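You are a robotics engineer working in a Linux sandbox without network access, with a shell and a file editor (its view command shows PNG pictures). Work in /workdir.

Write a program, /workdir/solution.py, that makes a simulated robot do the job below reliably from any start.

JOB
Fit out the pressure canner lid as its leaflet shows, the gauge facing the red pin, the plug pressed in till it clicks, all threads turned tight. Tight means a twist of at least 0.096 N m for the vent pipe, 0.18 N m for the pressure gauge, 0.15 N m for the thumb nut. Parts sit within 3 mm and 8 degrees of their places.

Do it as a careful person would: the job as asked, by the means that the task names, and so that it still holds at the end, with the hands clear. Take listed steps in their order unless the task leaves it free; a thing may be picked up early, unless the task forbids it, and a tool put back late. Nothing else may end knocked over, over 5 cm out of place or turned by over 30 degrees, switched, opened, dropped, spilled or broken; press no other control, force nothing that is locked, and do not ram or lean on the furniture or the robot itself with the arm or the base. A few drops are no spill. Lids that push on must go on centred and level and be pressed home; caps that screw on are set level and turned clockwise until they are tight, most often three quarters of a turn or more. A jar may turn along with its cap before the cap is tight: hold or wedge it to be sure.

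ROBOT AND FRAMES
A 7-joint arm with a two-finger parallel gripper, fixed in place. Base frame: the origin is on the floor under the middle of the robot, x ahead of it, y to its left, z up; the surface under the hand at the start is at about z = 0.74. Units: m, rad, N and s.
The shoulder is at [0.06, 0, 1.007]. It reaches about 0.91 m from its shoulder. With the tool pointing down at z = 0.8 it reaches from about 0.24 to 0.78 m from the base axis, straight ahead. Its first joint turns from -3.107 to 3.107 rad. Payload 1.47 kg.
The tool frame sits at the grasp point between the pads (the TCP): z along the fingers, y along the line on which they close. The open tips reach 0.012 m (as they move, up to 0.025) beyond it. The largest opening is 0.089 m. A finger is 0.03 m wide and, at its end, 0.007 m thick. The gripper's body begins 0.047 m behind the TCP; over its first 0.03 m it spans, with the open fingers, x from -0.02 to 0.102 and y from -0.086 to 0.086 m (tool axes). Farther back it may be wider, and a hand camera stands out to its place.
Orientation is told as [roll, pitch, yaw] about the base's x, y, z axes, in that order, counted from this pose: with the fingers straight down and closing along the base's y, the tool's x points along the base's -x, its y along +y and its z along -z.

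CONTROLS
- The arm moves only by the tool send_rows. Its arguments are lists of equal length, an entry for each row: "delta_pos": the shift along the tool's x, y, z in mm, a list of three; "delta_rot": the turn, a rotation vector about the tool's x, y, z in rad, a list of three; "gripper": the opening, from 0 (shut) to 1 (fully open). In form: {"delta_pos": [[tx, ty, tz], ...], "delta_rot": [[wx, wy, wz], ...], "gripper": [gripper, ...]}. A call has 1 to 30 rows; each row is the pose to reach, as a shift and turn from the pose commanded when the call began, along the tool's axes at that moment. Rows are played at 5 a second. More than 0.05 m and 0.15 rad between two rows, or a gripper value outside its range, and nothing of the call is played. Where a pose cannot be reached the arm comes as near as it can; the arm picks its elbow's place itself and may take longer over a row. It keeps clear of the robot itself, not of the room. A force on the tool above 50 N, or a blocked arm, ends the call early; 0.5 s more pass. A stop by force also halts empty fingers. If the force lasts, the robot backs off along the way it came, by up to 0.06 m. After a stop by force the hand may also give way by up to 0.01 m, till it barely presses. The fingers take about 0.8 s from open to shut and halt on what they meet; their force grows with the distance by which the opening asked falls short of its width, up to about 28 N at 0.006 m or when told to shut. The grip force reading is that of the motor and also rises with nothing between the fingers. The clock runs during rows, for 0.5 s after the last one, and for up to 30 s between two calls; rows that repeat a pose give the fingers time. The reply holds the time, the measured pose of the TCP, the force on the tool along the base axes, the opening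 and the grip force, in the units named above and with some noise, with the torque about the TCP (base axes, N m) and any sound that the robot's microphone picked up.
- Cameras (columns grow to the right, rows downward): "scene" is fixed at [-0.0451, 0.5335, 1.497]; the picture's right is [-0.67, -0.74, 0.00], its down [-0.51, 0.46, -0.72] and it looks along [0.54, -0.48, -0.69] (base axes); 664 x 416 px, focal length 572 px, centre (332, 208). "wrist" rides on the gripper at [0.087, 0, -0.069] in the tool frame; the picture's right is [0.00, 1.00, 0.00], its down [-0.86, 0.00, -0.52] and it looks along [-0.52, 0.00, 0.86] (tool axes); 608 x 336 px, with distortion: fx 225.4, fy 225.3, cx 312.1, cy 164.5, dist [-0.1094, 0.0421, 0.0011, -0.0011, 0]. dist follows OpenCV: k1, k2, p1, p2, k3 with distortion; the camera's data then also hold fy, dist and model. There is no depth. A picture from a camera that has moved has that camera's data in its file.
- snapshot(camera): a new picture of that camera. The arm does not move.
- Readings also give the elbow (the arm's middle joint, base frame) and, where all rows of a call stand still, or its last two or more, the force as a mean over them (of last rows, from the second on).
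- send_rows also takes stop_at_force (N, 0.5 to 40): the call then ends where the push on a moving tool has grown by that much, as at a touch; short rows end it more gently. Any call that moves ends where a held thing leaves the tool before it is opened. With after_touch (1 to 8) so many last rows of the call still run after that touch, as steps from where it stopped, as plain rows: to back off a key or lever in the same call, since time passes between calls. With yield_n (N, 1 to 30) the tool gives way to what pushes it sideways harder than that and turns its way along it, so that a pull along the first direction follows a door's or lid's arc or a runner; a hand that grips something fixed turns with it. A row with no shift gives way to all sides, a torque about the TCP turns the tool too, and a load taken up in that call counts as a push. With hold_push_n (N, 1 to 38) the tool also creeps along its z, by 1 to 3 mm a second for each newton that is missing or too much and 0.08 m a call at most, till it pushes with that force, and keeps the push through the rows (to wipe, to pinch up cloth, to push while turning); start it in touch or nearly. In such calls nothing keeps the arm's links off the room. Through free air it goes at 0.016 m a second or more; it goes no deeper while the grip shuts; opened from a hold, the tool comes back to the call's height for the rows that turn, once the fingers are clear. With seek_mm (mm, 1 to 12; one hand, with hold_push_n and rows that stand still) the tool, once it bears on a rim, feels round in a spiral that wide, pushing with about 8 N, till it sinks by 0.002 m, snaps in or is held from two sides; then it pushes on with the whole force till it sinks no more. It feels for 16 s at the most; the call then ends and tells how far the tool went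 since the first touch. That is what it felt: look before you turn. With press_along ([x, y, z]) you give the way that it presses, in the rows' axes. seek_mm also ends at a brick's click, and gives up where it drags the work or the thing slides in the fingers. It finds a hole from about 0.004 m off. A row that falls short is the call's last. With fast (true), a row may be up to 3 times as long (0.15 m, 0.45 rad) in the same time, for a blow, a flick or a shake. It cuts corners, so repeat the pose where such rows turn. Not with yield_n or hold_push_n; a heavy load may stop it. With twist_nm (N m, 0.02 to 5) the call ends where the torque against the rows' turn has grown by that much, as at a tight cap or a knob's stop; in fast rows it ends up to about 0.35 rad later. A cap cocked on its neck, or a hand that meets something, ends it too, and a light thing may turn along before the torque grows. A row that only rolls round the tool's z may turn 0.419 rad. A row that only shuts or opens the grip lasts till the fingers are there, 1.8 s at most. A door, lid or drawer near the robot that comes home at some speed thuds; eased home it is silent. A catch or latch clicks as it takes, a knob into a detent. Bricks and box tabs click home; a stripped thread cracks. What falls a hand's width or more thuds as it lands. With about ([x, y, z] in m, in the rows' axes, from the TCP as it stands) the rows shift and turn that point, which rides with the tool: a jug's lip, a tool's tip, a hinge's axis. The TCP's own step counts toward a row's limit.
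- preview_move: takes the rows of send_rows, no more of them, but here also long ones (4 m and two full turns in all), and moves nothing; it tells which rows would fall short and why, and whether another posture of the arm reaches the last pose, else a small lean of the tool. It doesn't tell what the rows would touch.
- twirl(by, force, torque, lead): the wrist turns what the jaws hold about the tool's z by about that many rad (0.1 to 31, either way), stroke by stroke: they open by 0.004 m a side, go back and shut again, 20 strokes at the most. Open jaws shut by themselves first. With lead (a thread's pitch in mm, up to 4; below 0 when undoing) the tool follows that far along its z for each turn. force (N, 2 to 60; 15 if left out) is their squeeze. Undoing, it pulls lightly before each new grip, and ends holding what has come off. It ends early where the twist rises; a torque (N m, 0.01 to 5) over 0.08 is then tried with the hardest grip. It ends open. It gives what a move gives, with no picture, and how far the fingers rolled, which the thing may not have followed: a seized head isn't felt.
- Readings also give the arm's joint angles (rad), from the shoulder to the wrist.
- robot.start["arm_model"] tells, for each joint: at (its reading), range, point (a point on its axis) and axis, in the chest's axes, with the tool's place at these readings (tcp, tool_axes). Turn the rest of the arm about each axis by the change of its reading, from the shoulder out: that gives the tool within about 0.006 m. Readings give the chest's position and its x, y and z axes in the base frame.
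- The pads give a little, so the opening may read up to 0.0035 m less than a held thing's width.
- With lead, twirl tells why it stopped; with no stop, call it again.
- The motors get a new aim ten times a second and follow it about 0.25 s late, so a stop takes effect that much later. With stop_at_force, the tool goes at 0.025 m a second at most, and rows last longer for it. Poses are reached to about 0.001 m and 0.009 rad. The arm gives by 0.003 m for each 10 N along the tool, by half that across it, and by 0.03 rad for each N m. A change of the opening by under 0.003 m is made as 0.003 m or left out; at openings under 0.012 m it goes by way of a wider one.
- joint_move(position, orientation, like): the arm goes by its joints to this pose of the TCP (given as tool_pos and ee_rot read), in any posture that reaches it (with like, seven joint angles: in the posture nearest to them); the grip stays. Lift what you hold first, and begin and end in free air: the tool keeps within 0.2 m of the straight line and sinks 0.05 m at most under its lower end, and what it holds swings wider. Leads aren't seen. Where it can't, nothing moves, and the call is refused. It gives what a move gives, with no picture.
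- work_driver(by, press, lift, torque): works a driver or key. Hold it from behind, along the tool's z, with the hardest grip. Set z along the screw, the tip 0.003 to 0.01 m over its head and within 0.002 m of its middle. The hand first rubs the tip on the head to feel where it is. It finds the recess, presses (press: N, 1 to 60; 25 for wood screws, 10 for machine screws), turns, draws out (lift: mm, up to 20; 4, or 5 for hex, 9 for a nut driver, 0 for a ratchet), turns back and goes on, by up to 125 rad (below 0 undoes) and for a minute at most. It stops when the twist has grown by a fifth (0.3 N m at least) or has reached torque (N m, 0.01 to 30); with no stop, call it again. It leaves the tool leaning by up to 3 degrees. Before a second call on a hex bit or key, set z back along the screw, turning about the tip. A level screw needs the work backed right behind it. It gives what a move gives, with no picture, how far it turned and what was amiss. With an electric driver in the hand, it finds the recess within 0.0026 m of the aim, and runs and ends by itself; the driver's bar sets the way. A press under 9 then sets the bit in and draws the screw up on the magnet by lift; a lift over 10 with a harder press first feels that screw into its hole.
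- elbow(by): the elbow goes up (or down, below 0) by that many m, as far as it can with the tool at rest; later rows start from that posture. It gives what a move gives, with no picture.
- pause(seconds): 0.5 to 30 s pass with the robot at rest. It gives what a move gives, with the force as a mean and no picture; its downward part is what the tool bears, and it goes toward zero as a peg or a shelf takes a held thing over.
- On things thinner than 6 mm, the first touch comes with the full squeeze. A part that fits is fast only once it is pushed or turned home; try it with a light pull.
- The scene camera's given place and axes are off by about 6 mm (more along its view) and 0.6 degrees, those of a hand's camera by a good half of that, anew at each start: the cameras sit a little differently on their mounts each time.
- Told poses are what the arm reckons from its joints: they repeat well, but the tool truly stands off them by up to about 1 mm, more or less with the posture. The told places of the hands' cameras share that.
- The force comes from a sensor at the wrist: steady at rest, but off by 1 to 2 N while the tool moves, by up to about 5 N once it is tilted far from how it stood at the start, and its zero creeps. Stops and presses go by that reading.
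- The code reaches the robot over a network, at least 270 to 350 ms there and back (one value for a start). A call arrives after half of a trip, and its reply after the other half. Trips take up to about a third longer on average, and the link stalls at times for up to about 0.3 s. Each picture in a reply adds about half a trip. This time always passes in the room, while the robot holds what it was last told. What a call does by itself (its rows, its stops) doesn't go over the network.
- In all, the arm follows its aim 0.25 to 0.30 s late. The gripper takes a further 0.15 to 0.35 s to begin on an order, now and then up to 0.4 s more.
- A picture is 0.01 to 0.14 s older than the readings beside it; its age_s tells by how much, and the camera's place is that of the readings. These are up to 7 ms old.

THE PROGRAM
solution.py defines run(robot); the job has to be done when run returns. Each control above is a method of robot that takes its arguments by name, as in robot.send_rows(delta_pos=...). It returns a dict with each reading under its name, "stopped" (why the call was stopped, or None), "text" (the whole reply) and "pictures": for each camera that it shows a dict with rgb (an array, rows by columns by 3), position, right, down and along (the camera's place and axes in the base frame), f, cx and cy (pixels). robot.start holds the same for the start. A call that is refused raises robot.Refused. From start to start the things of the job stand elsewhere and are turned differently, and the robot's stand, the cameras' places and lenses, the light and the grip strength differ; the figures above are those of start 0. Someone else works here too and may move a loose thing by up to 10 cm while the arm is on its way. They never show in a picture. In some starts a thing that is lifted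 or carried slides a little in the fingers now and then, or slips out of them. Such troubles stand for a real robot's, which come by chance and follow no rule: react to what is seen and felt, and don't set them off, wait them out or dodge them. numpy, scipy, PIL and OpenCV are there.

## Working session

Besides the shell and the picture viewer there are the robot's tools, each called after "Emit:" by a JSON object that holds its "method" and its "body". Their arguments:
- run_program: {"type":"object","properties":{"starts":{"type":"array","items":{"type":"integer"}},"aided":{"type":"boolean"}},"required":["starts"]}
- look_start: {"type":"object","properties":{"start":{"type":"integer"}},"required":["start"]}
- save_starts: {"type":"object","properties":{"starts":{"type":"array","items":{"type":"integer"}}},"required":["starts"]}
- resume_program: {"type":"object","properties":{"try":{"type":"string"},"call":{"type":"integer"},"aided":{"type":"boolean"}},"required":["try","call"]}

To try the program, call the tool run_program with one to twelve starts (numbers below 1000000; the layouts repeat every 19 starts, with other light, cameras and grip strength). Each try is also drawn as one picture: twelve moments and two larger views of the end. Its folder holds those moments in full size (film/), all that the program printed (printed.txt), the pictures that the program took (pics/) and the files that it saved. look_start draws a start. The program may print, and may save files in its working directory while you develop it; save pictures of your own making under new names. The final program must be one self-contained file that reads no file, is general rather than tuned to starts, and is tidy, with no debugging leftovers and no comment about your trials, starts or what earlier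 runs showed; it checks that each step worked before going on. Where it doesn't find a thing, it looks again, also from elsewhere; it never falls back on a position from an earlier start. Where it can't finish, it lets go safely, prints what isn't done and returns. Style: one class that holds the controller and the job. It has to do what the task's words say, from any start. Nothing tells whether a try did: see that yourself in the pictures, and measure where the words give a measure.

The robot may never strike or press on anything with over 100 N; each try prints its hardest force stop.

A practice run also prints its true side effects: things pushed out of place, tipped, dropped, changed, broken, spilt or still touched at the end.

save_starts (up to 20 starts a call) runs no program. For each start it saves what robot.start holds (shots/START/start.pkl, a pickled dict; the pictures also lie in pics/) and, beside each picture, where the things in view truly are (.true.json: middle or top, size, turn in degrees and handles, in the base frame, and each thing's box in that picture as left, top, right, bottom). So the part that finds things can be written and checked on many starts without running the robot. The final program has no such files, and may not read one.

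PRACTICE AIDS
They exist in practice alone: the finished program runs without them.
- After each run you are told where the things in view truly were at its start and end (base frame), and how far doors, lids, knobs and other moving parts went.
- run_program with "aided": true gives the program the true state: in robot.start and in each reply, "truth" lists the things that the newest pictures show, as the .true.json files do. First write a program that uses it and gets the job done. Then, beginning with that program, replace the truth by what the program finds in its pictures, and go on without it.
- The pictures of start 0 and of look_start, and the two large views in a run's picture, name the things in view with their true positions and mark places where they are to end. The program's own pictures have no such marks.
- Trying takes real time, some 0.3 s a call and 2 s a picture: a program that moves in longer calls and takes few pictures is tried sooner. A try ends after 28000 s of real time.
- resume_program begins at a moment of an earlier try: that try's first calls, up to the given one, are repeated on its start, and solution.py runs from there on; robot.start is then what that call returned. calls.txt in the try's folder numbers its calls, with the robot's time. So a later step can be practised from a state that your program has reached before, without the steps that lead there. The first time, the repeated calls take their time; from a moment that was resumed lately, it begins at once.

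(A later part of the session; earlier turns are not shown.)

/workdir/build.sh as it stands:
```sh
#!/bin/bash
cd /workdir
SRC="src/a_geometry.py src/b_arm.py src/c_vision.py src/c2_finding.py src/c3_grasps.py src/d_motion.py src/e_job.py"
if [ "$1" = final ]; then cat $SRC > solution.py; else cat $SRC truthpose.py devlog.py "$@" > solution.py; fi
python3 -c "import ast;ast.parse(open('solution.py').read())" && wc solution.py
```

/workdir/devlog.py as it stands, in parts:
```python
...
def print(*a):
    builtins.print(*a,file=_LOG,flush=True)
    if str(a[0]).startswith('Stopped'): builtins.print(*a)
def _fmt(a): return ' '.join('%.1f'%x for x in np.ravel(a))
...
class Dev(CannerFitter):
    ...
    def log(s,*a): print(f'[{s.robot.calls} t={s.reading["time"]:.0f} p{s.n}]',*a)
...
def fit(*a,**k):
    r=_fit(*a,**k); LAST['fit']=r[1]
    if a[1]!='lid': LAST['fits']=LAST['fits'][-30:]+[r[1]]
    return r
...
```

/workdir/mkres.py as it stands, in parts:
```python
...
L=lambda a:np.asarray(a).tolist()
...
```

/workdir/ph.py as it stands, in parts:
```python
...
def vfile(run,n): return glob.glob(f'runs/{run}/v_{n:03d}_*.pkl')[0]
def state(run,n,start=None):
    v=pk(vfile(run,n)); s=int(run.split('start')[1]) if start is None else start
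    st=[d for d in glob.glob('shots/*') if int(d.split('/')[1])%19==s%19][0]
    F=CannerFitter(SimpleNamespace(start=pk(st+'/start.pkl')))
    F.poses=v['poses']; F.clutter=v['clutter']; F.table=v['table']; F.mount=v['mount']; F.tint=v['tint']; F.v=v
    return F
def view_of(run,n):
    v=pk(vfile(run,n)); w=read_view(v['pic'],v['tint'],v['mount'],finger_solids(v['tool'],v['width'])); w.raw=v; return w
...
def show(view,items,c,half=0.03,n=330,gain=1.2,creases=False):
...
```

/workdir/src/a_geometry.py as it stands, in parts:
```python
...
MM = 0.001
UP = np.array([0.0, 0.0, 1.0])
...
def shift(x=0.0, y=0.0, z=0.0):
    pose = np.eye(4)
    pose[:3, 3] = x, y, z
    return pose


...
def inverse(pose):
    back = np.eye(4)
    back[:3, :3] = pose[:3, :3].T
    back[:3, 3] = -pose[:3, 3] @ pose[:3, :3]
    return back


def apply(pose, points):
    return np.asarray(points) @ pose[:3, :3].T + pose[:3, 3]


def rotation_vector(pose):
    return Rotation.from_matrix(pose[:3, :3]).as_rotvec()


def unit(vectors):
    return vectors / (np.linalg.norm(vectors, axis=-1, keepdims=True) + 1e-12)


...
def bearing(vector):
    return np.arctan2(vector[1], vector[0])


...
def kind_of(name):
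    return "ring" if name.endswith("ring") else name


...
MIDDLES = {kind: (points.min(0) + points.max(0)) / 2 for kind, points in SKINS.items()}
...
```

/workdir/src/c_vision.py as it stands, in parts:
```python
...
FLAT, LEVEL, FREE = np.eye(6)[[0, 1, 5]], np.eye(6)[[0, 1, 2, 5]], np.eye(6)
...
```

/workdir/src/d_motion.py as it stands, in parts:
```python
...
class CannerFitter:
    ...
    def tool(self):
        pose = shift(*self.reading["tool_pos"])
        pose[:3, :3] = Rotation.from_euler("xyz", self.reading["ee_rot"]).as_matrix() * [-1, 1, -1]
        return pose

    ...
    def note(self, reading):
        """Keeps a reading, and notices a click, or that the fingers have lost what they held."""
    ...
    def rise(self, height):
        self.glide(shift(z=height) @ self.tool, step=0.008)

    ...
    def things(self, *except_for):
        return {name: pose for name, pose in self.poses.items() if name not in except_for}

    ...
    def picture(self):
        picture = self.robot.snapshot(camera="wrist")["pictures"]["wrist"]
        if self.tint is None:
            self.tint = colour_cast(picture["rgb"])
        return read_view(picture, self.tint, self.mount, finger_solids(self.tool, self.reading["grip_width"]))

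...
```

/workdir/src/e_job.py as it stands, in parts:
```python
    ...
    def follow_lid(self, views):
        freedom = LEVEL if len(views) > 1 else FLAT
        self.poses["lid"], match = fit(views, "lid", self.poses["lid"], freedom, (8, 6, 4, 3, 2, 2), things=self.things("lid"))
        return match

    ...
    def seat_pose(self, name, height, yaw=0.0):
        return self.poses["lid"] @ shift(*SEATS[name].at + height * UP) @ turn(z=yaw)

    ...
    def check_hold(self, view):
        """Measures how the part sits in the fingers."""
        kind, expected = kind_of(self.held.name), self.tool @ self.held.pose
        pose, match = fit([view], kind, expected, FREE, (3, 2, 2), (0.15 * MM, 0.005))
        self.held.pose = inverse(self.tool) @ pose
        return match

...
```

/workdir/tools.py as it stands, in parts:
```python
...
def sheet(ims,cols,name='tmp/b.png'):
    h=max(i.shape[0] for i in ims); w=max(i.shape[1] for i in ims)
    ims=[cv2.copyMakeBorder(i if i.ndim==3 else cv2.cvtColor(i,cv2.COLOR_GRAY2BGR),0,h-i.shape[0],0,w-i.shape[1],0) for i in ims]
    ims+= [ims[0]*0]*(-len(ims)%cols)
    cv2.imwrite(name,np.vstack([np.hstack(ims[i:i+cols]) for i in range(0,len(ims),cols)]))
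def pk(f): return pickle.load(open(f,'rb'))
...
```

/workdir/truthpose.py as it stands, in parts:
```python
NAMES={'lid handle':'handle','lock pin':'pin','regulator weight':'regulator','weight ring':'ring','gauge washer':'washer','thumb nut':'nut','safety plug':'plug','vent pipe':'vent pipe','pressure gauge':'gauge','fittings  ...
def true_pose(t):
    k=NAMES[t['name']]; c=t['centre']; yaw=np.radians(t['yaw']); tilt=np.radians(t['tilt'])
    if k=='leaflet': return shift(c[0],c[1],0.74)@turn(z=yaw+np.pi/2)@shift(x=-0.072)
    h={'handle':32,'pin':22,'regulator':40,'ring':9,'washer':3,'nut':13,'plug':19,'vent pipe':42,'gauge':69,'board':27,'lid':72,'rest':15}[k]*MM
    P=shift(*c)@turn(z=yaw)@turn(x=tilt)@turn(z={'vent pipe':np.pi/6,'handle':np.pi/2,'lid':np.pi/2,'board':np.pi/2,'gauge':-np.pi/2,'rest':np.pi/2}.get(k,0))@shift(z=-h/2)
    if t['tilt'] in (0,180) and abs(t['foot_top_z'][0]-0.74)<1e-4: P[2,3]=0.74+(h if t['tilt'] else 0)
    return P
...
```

```bash
cd /workdir && cat runs/024_start108/log.txt
```

```text
[2 t=175 p2] TRUE 0.7 -0.7 85.5 tilt 0.0 lid 300.0 456.0 seen 0.01 0.02
   aim [ 0.83 -0.54 -0.3 ]
   aim [-0.17  0.06 -0.3 ]
   aim [-0.07 -0.34  0.3 ]
   aim [-0.17  0.16 -0.2 ]
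[7 t=188 p2] est 0.0 0.2 77.0 F -0.1 0.0 -0.7 [0.0, -0.01, 0.0]  
[8 t=190 p2] est 0.1 0.3 75.9 F -0.1 -0.2 -0.8 [0.04, -0.01, 0.0]  
[9 t=191 p2] est 0.1 0.3 75.9 F 0.0 -0.1 -0.7 [0.02, 0.0, 0.0]  
[11 t=193 p3] est 0.0 0.2 74.6 F -0.1 -0.1 -0.6 [0.01, -0.01, 0.0]  TRUE 0.7 -0.7 74.5 tilt 0.0 lid 300.0 456.0 seen -0.03 -0.11
[13 t=195 p4] est 0.0 0.2 74.7 F -0.3 -0.1 -0.6 [0.02, -0.03, 0.0]  TRUE 0.7 -0.7 74.5 tilt 0.0 lid 300.0 456.0 seen -0.07 -0.14
[15 t=197 p5] est 0.1 0.1 74.7 F -0.2 -0.1 -0.7 [0.02, -0.01, 0.0]  TRUE 0.7 -0.7 74.5 tilt 0.0 lid 300.0 456.0 seen -0.06 -0.14
[17 t=199 p6] est -0.0 0.3 73.4 F -0.3 0.0 -0.6 [0.05, 0.01, 0.0]  TRUE 0.7 -0.7 72.5 tilt 0.0 lid 300.0 456.0 seen -0.14 -0.17
[19 t=202 p7] est 0.0 0.4 73.5 F -0.3 0.1 -0.5 [0.03, 0.01, 0.0]  TRUE 0.7 -0.7 72.5 tilt 0.0 lid 300.0 456.0 seen -0.14 -0.19
[21 t=204 p8] est 0.1 0.3 72.1 F -0.4 0.0 -1.3 [0.07, 0.03, -0.01]  TRUE 0.0 0.0 71.5 tilt 0.0 lid 301.0 456.0 seen -0.23 -0.51
[23 t=206 p9] est 0.1 0.3 72.1 F -0.7 -0.5 -1.7 [0.07, 0.03, 0.0]  TRUE 0.0 0.0 71.5 tilt 0.0 lid 301.0 456.0 seen -0.28 -0.52
[25 t=208 p10] est 0.0 0.4 72.1 F -0.3 -0.4 -0.4 [0.04, 0.03, 0.0]  TRUE 0.0 0.0 71.5 tilt 0.0 lid 301.0 456.0 seen -0.33 -0.44
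[27 t=211 p11] up -0.2 -0.2 -0.4 TRUE 3.5 0.7 82.5 tilt 0.0 lid 299.0 452.0 seen -3.73 -1.40
[28 t=211 p12]    lid 1 match 0.52 -3.8 -1.4 0.0 -0.28
   aim [0.38 0.62 0.3 ]
   aim [-0.42 -0.58  0.6 ]
   aim [ 0.18  0.72 -0.8 ]
   aim [-0.12 -0.08  0.4 ]
[33 t=224 p12] est 1.1 -1.0 77.5 F -0.3 0.1 -0.8 [-0.01, -0.04, 0.0]  
[34 t=226 p12] est 1.1 -1.0 76.1 F -0.3 -0.1 -0.8 [0.02, -0.04, 0.0]  
[35 t=228 p12] est 1.1 -1.0 76.2 F -0.4 -0.1 -0.6 [0.02, -0.06, 0.0]  
[37 t=229 p13] est 1.1 -1.1 74.8 F -0.2 -0.1 -0.8 [0.01, -0.03, 0.0]  TRUE 1.5 -1.4 74.5 tilt 1.0 lid 299.0 452.0 seen 0.30 -0.12
[39 t=231 p14] est 1.1 -1.1 74.8 F -0.1 -0.1 -0.7 [0.02, -0.01, 0.0]  TRUE 1.5 -1.4 74.5 tilt 1.0 lid 299.0 452.0 seen 0.30 -0.13
[41 t=233 p15] est -0.2 0.3 73.3 F -2.5 -0.1 -1.1 [0.09, 0.2, -0.02]  TRUE 0.0 0.0 71.5 tilt 0.0 lid 299.0 453.0 seen 0.49 -0.37
[43 t=236 p16] est -0.1 0.3 73.3 F -2.8 0.0 -1.0 [0.05, 0.11, 0.0]  TRUE 0.0 0.0 71.5 tilt 0.0 lid 299.0 453.0 seen 0.43 -0.42
[45 t=238 p17] est -0.1 0.3 73.3 F -2.8 0.2 -1.1 [0.02, 0.09, -0.02]  TRUE 0.0 0.0 71.5 tilt 0.0 lid 299.0 453.0 seen 0.39 -0.36
[47 t=240 p18] est -0.1 0.3 73.3 F -2.5 0.4 -0.3 [0.02, 0.1, 0.01]  TRUE 0.0 0.0 71.5 tilt 0.0 lid 299.0 453.0 seen 0.68 -0.51
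[49 t=242 p19] est -0.1 0.3 73.3 F -3.1 -0.5 1.3 [0.02, 0.1, 0.0]  TRUE 0.0 0.0 71.5 tilt 0.0 lid 299.0 453.0 seen 0.65 -0.48
[51 t=244 p20] est -0.1 0.3 73.2 F -3.1 -0.5 1.5 [0.03, 0.11, -0.03]  TRUE 0.0 0.0 71.5 tilt 0.0 lid 299.0 453.0 seen 0.64 -0.57
[53 t=246 p21] up 0.0 0.5 2.4 TRUE 2.9 1.4 83.5 tilt 1.0 lid 300.0 450.0 seen -1.15 -3.00
[54 t=246 p22]    lid 1 match 0.53 -1.2 -3.0 0.0 0.47
   aim [-1.75 -3.24 -2.9 ]
   aim [-1.15 -0.44 -3.5 ]
   aim [ 0.55 -0.44  0.4 ]
   aim [-0.15  0.16  0.  ]
[59 t=259 p22] est -0.9 -0.9 77.2 F -0.2 -0.2 -0.7 [0.03, -0.03, 0.0]  
[60 t=260 p22] est -0.9 -1.1 76.1 F -0.1 0.1 -0.7 [-0.02, -0.01, 0.0]  
[61 t=262 p22] est -0.9 -1.0 76.1 F -0.1 0.0 -0.7 [-0.01, -0.01, 0.0]  
[63 t=263 p23] est -0.9 -0.9 74.7 F -0.3 0.0 -0.6 [0.0, -0.04, 0.0]  TRUE 2.1 -0.7 72.5 tilt 0.0 lid 299.0 447.0 seen -2.74 -1.16
[65 t=265 p24] est -0.9 -0.9 74.8 F -0.1 0.1 -0.5 [-0.01, -0.02, 0.0]  TRUE 2.1 -0.7 72.5 tilt 0.0 lid 299.0 447.0 seen -2.73 -1.19
[67 t=268 p25] est -0.7 -1.0 73.9 F 0.0 0.0 -0.6 [0.01, 0.0, -0.01]  TRUE 2.1 -0.7 72.5 tilt 0.0 lid 299.0 447.0 seen -2.78 -1.21
[69 t=270 p26] est -0.7 -1.0 73.9 F 0.0 0.0 -0.6 [0.0, 0.0, -0.01]  TRUE 2.1 -0.7 72.5 tilt 0.0 lid 299.0 447.0 seen -2.74 -1.22
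[71 t=272 p27] est -0.7 -1.0 73.9 F -0.2 -0.5 1.8 [-0.02, 0.02, 0.0]  TRUE 2.8 0.0 72.5 tilt 0.0 lid 299.0 447.0 seen -2.70 -1.21
[73 t=274 p28] est -0.7 -0.9 73.9 F -0.2 -0.4 1.9 [0.0, 0.01, 0.0]  TRUE 2.8 0.0 72.5 tilt 0.0 lid 299.0 447.0 seen -2.71 -1.23
[75 t=276 p29] est -0.6 -1.0 73.9 F -0.7 -1.4 3.8 [-0.04, 0.03, 0.0]  TRUE 2.8 0.0 72.5 tilt 0.0 lid 299.0 447.0 seen -2.77 -1.22
[77 t=278 p30] est -0.5 -0.9 73.9 F -0.6 -1.3 3.7 [-0.02, 0.02, -0.01]  TRUE 2.8 0.0 72.5 tilt 0.0 lid 299.0 447.0 seen -2.77 -1.21
[79 t=280 p31] up 0.2 0.2 -0.6 TRUE 2.8 1.4 81.5 tilt 0.0 lid 300.0 445.0 seen -3.27 -2.87
[80 t=280 p32]    lid 1 match 0.55 -3.3 -3.0 0.0 -0.28
```

```bash
cd /workdir
cat > tmp/common.py <<'EOF'
def truth(F,name):
    v=F.picture(); r=min(F.T[kind_of(name)],key=lambda r:np.linalg.norm(r[:3,3]-F.tool[:3,3])); L=(F.T.get('lid') or F.known['lid'])[0]; q=inverse(L)@r
    lid,m=fit([v],'lid',F.poses['lid'],FLAT,(4,3,2,2),things={**F.things('lid'),**({name:F.tool@F.held.pose} if F.held else {})})
    return 'TRUE '+_fmt(q[:3,3]/MM)+' tilt %.1f'%np.degrees(np.arccos(min(r[2,2],1)))+' yaw %.0f'%np.degrees(bearing(q[:3,0]))+' lid '+_fmt(L[:2,3]/MM)+' seen %.2f %.2f'%tuple((inverse(F.poses['lid'])@lid)[:2,3]/MM)
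def rows(F,pts,rot=np.zeros(3),**k):
    R=F.tool[:3,:3]
    F.note(F.robot.send_rows(delta_pos=[(np.array(p)@R/MM).tolist() for p in pts],delta_rot=[list(rot)]*len(pts),gripper=[0]*len(pts),**k))
def aim(F,goal):
    for i in range(4):
        d=goal[:3,3]-F.tool[:3,3]; side=unit(np.cross(UP,goal[:3,3]))
        rows(F,[d+3*MM*side+4*MM*UP,d+3*MM*side+4*MM*UP,d+1.5*MM*side+4*MM*UP,d+4*MM*UP,d+3*MM*UP,d+1.5*MM*UP,d,d],rotation_vector(inverse(F.tool)@goal))
        e=(F.tool-goal)[:3,3]/MM; print('   aim',np.round(e,2))
        if np.linalg.norm(e[:2])<0.3: break
def est(F): return 'est '+_fmt((inverse(F.poses['lid'])@F.tool@F.held.pose)[:3,3]/MM)+' F '+_fmt(F.reading['wrist_force'])+' '+str(F.reading.get('heard') or '')+' '+str(F.reading['stopped'] or '')[:50]
EOF
cat tmp/common.py - > tmp/e1.py <<'EOF'
def go(F):
    name=F.held.name; start={'nut':72,'gauge':53,'vent pipe':44}[name]
    F.follow_lid([F.picture()])
    F.log(truth(F,name))
    yaw=bearing((inverse(F.poses['lid'])@F.tool@F.held.pose)[:3,0])
    for off in ((0,0),(2,0),(0,-2.5)):
        aim(F,shift(off[0]*MM,off[1]*MM)@F.seat_pose(name,(start+7)*MM,yaw)@inverse(F.held.pose))
        F.log(est(F))
        rows(F,[-k*MM*UP for k in (1,2,3,4,5,6,7,8,9,9)],stop_at_force=4)
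        F.log('down',est(F),truth(F,name))
        for k in range(10):
            rows(F,[0.7*MM*UP]*3)
            F.log(est(F),truth(F,name) if k%3==2 else '')
        F.rise(0.012); F.log('up',_fmt(F.reading['wrist_force']),truth(F,name)); v=F.picture(); F.follow_lid([v]); F.check_hold(v)
EOF
python3 mkres.py 021_start108 23 tmp/e1.py
```

```text
  1476  38847 705091 solution.py
resume at call 90
```

Emit:
{"method": "resume_program", "body": {"try": "021_start108", "call": 90, "aided": true}}

```text
start 108: the program ran to its end; ended at 271 s after 65 calls; force stops 0; side effects: cl nut is still touched; picture: runs/025_start108/film.png
truly, at the start (base frame, m): lid handle middle [0.213, 0.771, 0.756], turned -140.0 degrees; lock pin middle [0.311, 0.178, 0.751], turned -149.0 degrees; regulator weight middle [0.114, 0.391, 0.76], turned 42.0 degrees; weight ring middle [0.211, 0.646, 0.744], turned -26.0 degrees; weight ring middle [0.098, 0.649, 0.744], turned -82.0 degrees; gauge washer middle [0.097, 0.545, 0.756], turned -50.0 degrees; thumb nut middle [0.169, 0.61, 0.746], turned -51.0 degrees; safety plug middle [0.348, 0.209, 0.749], turned 75.0 degrees; vent pipe middle [0.548, 0.346, 0.75], turned 15.0 degrees; pressure gauge middle [0.477, 0.348, 0.768], turned 76.0 degrees; pressure canner lid middle [0.3, 0.456, 0.776], turned -45.0 degrees; washer rest middle [0.097, 0.545, 0.747], turned -50.0 degrees; fittings board middle [0.456, 0.329, 0.753], turned -45.0 degrees; long rail middle [-0.007, 0.615, 0.762], turned -45.0 degrees; canner lid leaflet middle [0.47, 0.611, 0.883], turned -46.0 degrees
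truly, at the end (base frame, m): lid handle middle [0.299, 0.451, 0.806], turned 131.0 degrees; lock pin middle [0.311, 0.178, 0.751], turned -149.0 degrees; regulator weight middle [0.114, 0.391, 0.76], turned 42.0 degrees; weight ring middle [0.211, 0.646, 0.744], turned -26.0 degrees; weight ring middle [0.098, 0.649, 0.744], turned -82.0 degrees; gauge washer middle [0.097, 0.545, 0.756], turned -50.0 degrees; thumb nut middle [0.3, 0.451, 0.834], turned -58.0 degrees; safety plug middle [0.348, 0.209, 0.749], turned 75.0 degrees; pressure gauge middle [0.477, 0.348, 0.768], turned 76.0 degrees; pressure canner lid middle [0.3, 0.451, 0.792], turned -49.0 degrees; canner lid leaflet middle [0.47, 0.611, 0.883], turned -46.0 degrees; fittings board middle [0.456, 0.329, 0.753], turned -45.0 degrees; washer rest middle [0.097, 0.545, 0.747], turned -50.0 degrees; short rail middle [0.09, 0.712, 0.762], turned -45.0 degrees; long rail middle [-0.007, 0.615, 0.762], turned -45.0 degrees; short rail middle [0.154, 0.776, 0.762], turned -45.0 degrees
```

```bash
cd /workdir && cat runs/025_start108/log.txt
```

```text
[2 t=175 p2] TRUE 0.7 -0.7 85.5 tilt 0.0 yaw -96 lid 300.0 456.0 seen 0.01 0.02
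   aim [ 0.23 -0.94 -0.2 ]
   aim [ 0.23  0.56 -0.2 ]
   aim [-0.07 -0.24  0.1 ]
[5 t=184 p2] est -0.2 -0.2 79.1 F -0.2 -0.2 -0.4  
[7 t=187 p3] down est -0.2 -0.4 72.1 F 0.0 0.0 0.0  stopped in row 9: the force on the tool changed by TRUE 0.0 0.0 71.5 tilt 0.0 yaw -97 lid 301.0 455.0 seen -0.29 -1.24
[8 t=189 p3] est -0.2 -0.4 72.1 F 0.1 0.6 -2.7   
[9 t=190 p3] est 0.1 -0.1 74.7 F -0.5 0.2 -0.8   
[11 t=192 p4] est -0.2 -0.4 74.0 F -0.5 0.0 -0.9   TRUE 0.0 0.0 73.5 tilt 0.0 yaw -97 lid 301.0 455.0 seen -0.24 -0.94
[12 t=194 p4] est -0.2 -0.3 74.9 F -0.2 -0.3 -0.7   
[13 t=195 p4] est -0.2 -0.4 75.8 F -0.3 -0.4 -0.8   
[15 t=197 p5] est -0.3 -0.4 76.8 F -0.3 -0.2 -0.7   TRUE 0.0 0.0 75.5 tilt 0.0 yaw -97 lid 301.0 455.0 seen -0.27 -1.16
[16 t=199 p5] est -0.2 -0.7 77.4 F -0.1 -0.2 -0.6   
[17 t=201 p5] est -0.2 -0.7 77.3 F -0.1 -0.1 -0.7   
[19 t=202 p6] est 0.1 -0.5 78.2 F -0.2 0.0 -0.6   TRUE 0.0 0.0 77.5 tilt 0.0 yaw -97 lid 301.0 455.0 seen -0.14 -1.25
[20 t=204 p6] est -0.2 -0.7 79.1 F -0.2 0.2 -0.9   
[22 t=206 p7] up -0.1 -0.4 -0.7 TRUE 0.0 0.0 91.5 tilt 0.0 yaw -97 lid 301.0 455.0 seen -0.25 -1.11
[23 t=206 p8]    lid 1 match 0.43 -0.2 -1.1 0.0 0.07
[23 t=206 p8] hold nut match 0.24 shift 0.0 0.0 0.1 rot -0.0 0.0 0.0 at -0.0 0.7 98.5 tilt 0 err -0.6 0.7 1.5 0deg
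   aim [-0.15  0.37 -1.05]
   aim [0.15 0.07 0.65]
[25 t=212 p8] est 1.5 -1.3 79.7 F -0.3 -0.1 -0.6  
[27 t=215 p9] down est 1.1 -0.7 71.9 F -0.5 0.5 -0.6  stopped in row 9: the force on the tool changed by TRUE 0.0 0.0 71.5 tilt 0.0 yaw -98 lid 302.0 455.0 seen 0.61 -1.72
[28 t=217 p9] est 1.1 -0.7 71.9 F -1.8 1.7 -2.2   
[29 t=218 p9] est 1.1 -0.7 71.9 F -1.3 2.6 -4.1   
[31 t=220 p10] est 1.1 -0.6 71.9 F -1.4 2.7 -4.1   TRUE 0.0 0.0 71.5 tilt 0.0 yaw -99 lid 302.0 455.0 seen 0.46 -1.35
[32 t=222 p10] est 0.9 -0.9 71.9 F -0.9 2.9 -5.8   
[33 t=223 p10] est 0.2 -1.5 72.0 F -0.4 -0.3 -9.3   
[35 t=225 p11] est 0.4 -1.4 72.0 F -0.1 -0.8 -13.8   TRUE 0.0 0.0 71.5 tilt 0.0 yaw -99 lid 303.0 454.0 seen 0.03 -1.89
[36 t=227 p11] est 0.5 -1.3 72.0 F 0.0 -0.7 -14.1   
[37 t=228 p11] est 0.4 -1.1 72.1 F -0.2 -0.1 -15.8   
[39 t=230 p12] est 0.3 -1.8 72.3 F -0.1 -0.2 -16.0   TRUE 0.0 0.0 71.5 tilt 0.0 yaw -99 lid 303.0 453.0 seen -0.29 -2.33
[40 t=232 p12] est 0.4 -1.7 73.4 F -0.2 -0.4 -16.0   
[42 t=234 p13] up -0.7 -0.5 -14.1 TRUE 0.0 0.0 71.5 tilt 0.0 yaw -100 lid 303.0 453.0 seen 1.42 -1.45
[43 t=234 p14]    lid 1 match 0.08 -1.5 -0.1 0.0 -2.68
[43 t=234 p14] hold nut match 0.33 shift -0.0 0.1 0.0 rot -0.0 0.0 0.0 at 1.9 -1.9 96.7 tilt 0 err -0.4 1.0 0.8 0deg
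   aim [1.01 1.07 1.54]
   aim [-0.49  0.37  0.04]
   aim [-0.09 -0.53 -0.56]
   aim [0.21 0.27 0.34]
[47 t=246 p14] est -1.3 -1.6 79.3 F -0.3 -0.1 -16.0  
[49 t=249 p15] down est -0.8 -1.4 72.4 F -0.3 0.2 -12.7   TRUE 0.0 0.0 71.5 tilt 0.0 yaw -99 lid 301.0 452.0 seen -1.35 -2.07
[50 t=251 p15] est -0.8 -1.4 72.4 F 0.8 0.0 -12.5   
[51 t=253 p15] est -1.3 -1.4 72.5 F -0.4 -0.1 -12.8   
[53 t=255 p16] est -1.7 -1.5 72.6 F -0.2 0.2 -14.7   TRUE 0.0 0.0 71.5 tilt 0.0 yaw -99 lid 300.0 451.0 seen -2.05 -2.16
[54 t=257 p16] est -1.7 -1.5 72.6 F -0.2 0.1 -14.6   
[55 t=259 p16] est -2.3 -1.4 73.2 F -0.4 0.2 -16.3   
[57 t=261 p17] est -1.4 -1.5 74.1 F 0.0 -0.1 -16.2   TRUE 0.0 0.0 70.5 tilt 0.0 yaw -99 lid 300.0 451.0 seen -3.10 -2.26
[58 t=263 p17] est -1.1 -1.1 75.5 F -0.2 0.3 -16.2   
[59 t=264 p17] est -2.2 -1.5 75.8 F -0.4 -0.3 -15.9   
[61 t=266 p18] est -2.1 -1.2 76.1 F -0.3 0.1 -16.1   TRUE 0.0 0.0 71.5 tilt 0.0 yaw -99 lid 300.0 451.0 seen -5.23 -0.48
[62 t=268 p18] est -1.5 -1.3 77.3 F -0.2 0.0 -16.0   
[64 t=270 p19] up -0.4 0.1 -16.1 TRUE 0.0 0.0 71.5 tilt 0.0 yaw -99 lid 300.0 451.0 seen 2.48 2.47
[65 t=270 p20]    lid 1 match 0.06 2.9 1.7 0.0 -2.37
[65 t=270 p20] hold nut match 0.33 shift 0.0 0.1 0.0 rot -0.0 0.0 0.0 at -4.9 -3.5 95.5 tilt 0 err -0.6 0.5 1.5 0deg
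```

```bash
cd /workdir
cat > tmp/v3.py <<'EOF'
from ph import *
ims=[]
for run,ns,name in (('021_start100',(83,84),'second ring'),('021_start108',(77,78),'second ring'),('021_start108',(106,107),'gauge'),('021_start108',(109,110),'gauge')):
    for n in ns:
        v=view_of(run,n); F=state(run,n)
        T=[true_pose(t) for t in v.raw['truth'] if NAMES.get(t['name'])==kind_of(name)]
        P=max(T,key=lambda p:p[2,3]); c=apply(P,MIDDLES[kind_of(name)])
        ims.append(show(v,[(kind_of(name),P)],c,half=0.05,n=400))
sheet(ims,4)
EOF
OMP_NUM_THREADS=1 python3 tmp/v3.py
```

```text
(no output)
```

View /workdir/tmp/b.png

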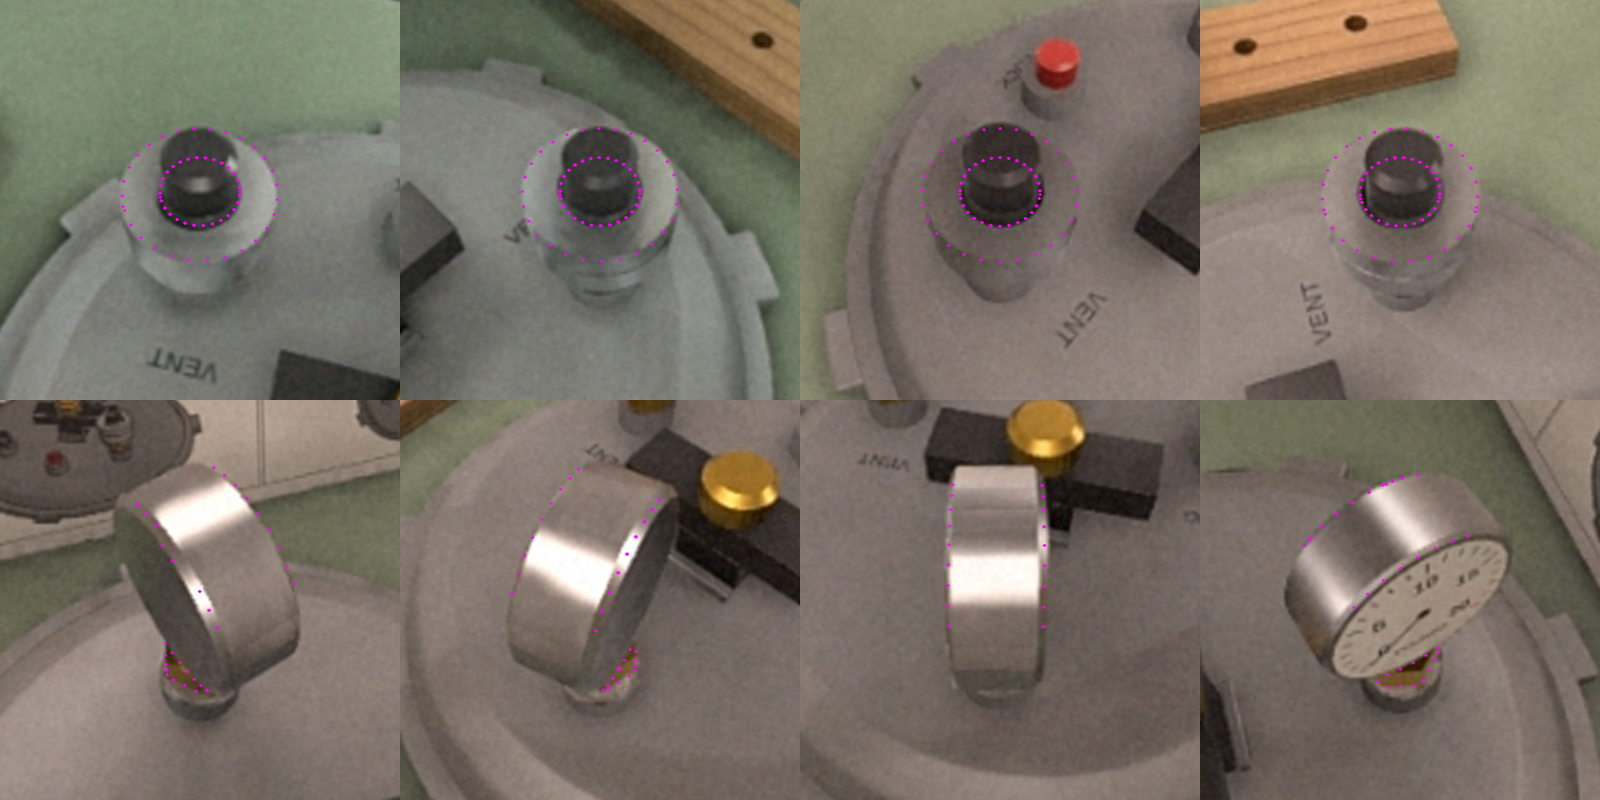

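```bash
cd /workdir && cat > tmp/v3.py <<'EOF'
from ph import *
for n in (105,106,108,109,110):
    v=pk(vfile('021_start108',n)); T={NAMES[t['name']]:t for t in v['truth'] if t['name'] in NAMES}
    q=inverse(true_pose(T['lid']))@true_pose(T['gauge']); print(n,np.round(q[:3,3]/MM,1),np.degrees(bearing(q[:3,0])),{k:x for k,x in T['gauge'].items() if k not in('box',)})
EOF
OMP_NUM_THREADS=1 python3 tmp/v3.py; ls runs | tr '\n' ' '; grep -l -i gauge runs/0{0,1}*/printed.txt
```

```text
105 [65.1  0.3 70.5] -75.00000000000001 {'name': 'pressure gauge', 'centre': [0.347, 0.501, 0.845], 'size': [0.052, 0.02, 0.069], 'yaw': 61.0, 'tilt': 0, 'foot_top_z': [0.81, 0.879]}
106 [66.5  0.3 53.5] -75.00000000000001 {'name': 'pressure gauge', 'centre': [0.348, 0.501, 0.828], 'size': [0.052, 0.02, 0.069], 'yaw': 61.0, 'tilt': 0, 'foot_top_z': [0.793, 0.862]}
108 [66.5  0.3 53.5] -75.00000000000001 {'name': 'pressure gauge', 'centre': [0.348, 0.501, 0.828], 'size': [0.052, 0.02, 0.069], 'yaw': 61.0, 'tilt': 0, 'foot_top_z': [0.793, 0.862]}
109 [66.5  0.3 48.5] -78.00000000000001 {'name': 'pressure gauge', 'centre': [0.348, 0.501, 0.823], 'size': [0.052, 0.02, 0.069], 'yaw': 58.0, 'tilt': 0, 'foot_top_z': [0.789, 0.858]}
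110 [66.5  0.3 48.5] -78.00000000000001 {'name': 'pressure gauge', 'centre': [0.348, 0.501, 0.823], 'size': [0.052, 0.02, 0.069], 'yaw': 58.0, 'tilt': 0, 'foot_top_z': [0.789, 0.858]}
002_start5 003_start0 004_start0 005_start0 006_start0 007_start0 008_start0 009_start0 010_start11 011_start11 011_start7 012_start5 013_start9 014_start100 014_start101 015_start102 015_start103 015_start104 015_start105 015_start106 015_start107 015_start108 015_start109 015_start110 016_start111 016_start112 016_start113 016_start114 016_start115 016_start116 016_start117 016_start118 017_start110 018_start102 018_start110 019_start100 019_start102 019_start105 020_start100 020_start102 020_start104 021_start100 021_start104 021_start108 022_start108 023_start108 024_start108 025_start108 runs/003_start0/printed.txt
runs/011_start11/printed.txt
runs/012_start5/printed.txt
runs/013_start9/printed.txt
runs/014_start100/printed.txt
runs/014_start101/printed.txt
runs/017_start110/printed.txt
runs/018_start102/printed.txt
runs/018_start110/printed.txt
runs/019_start100/printed.txt
runs/019_start102/printed.txt
```

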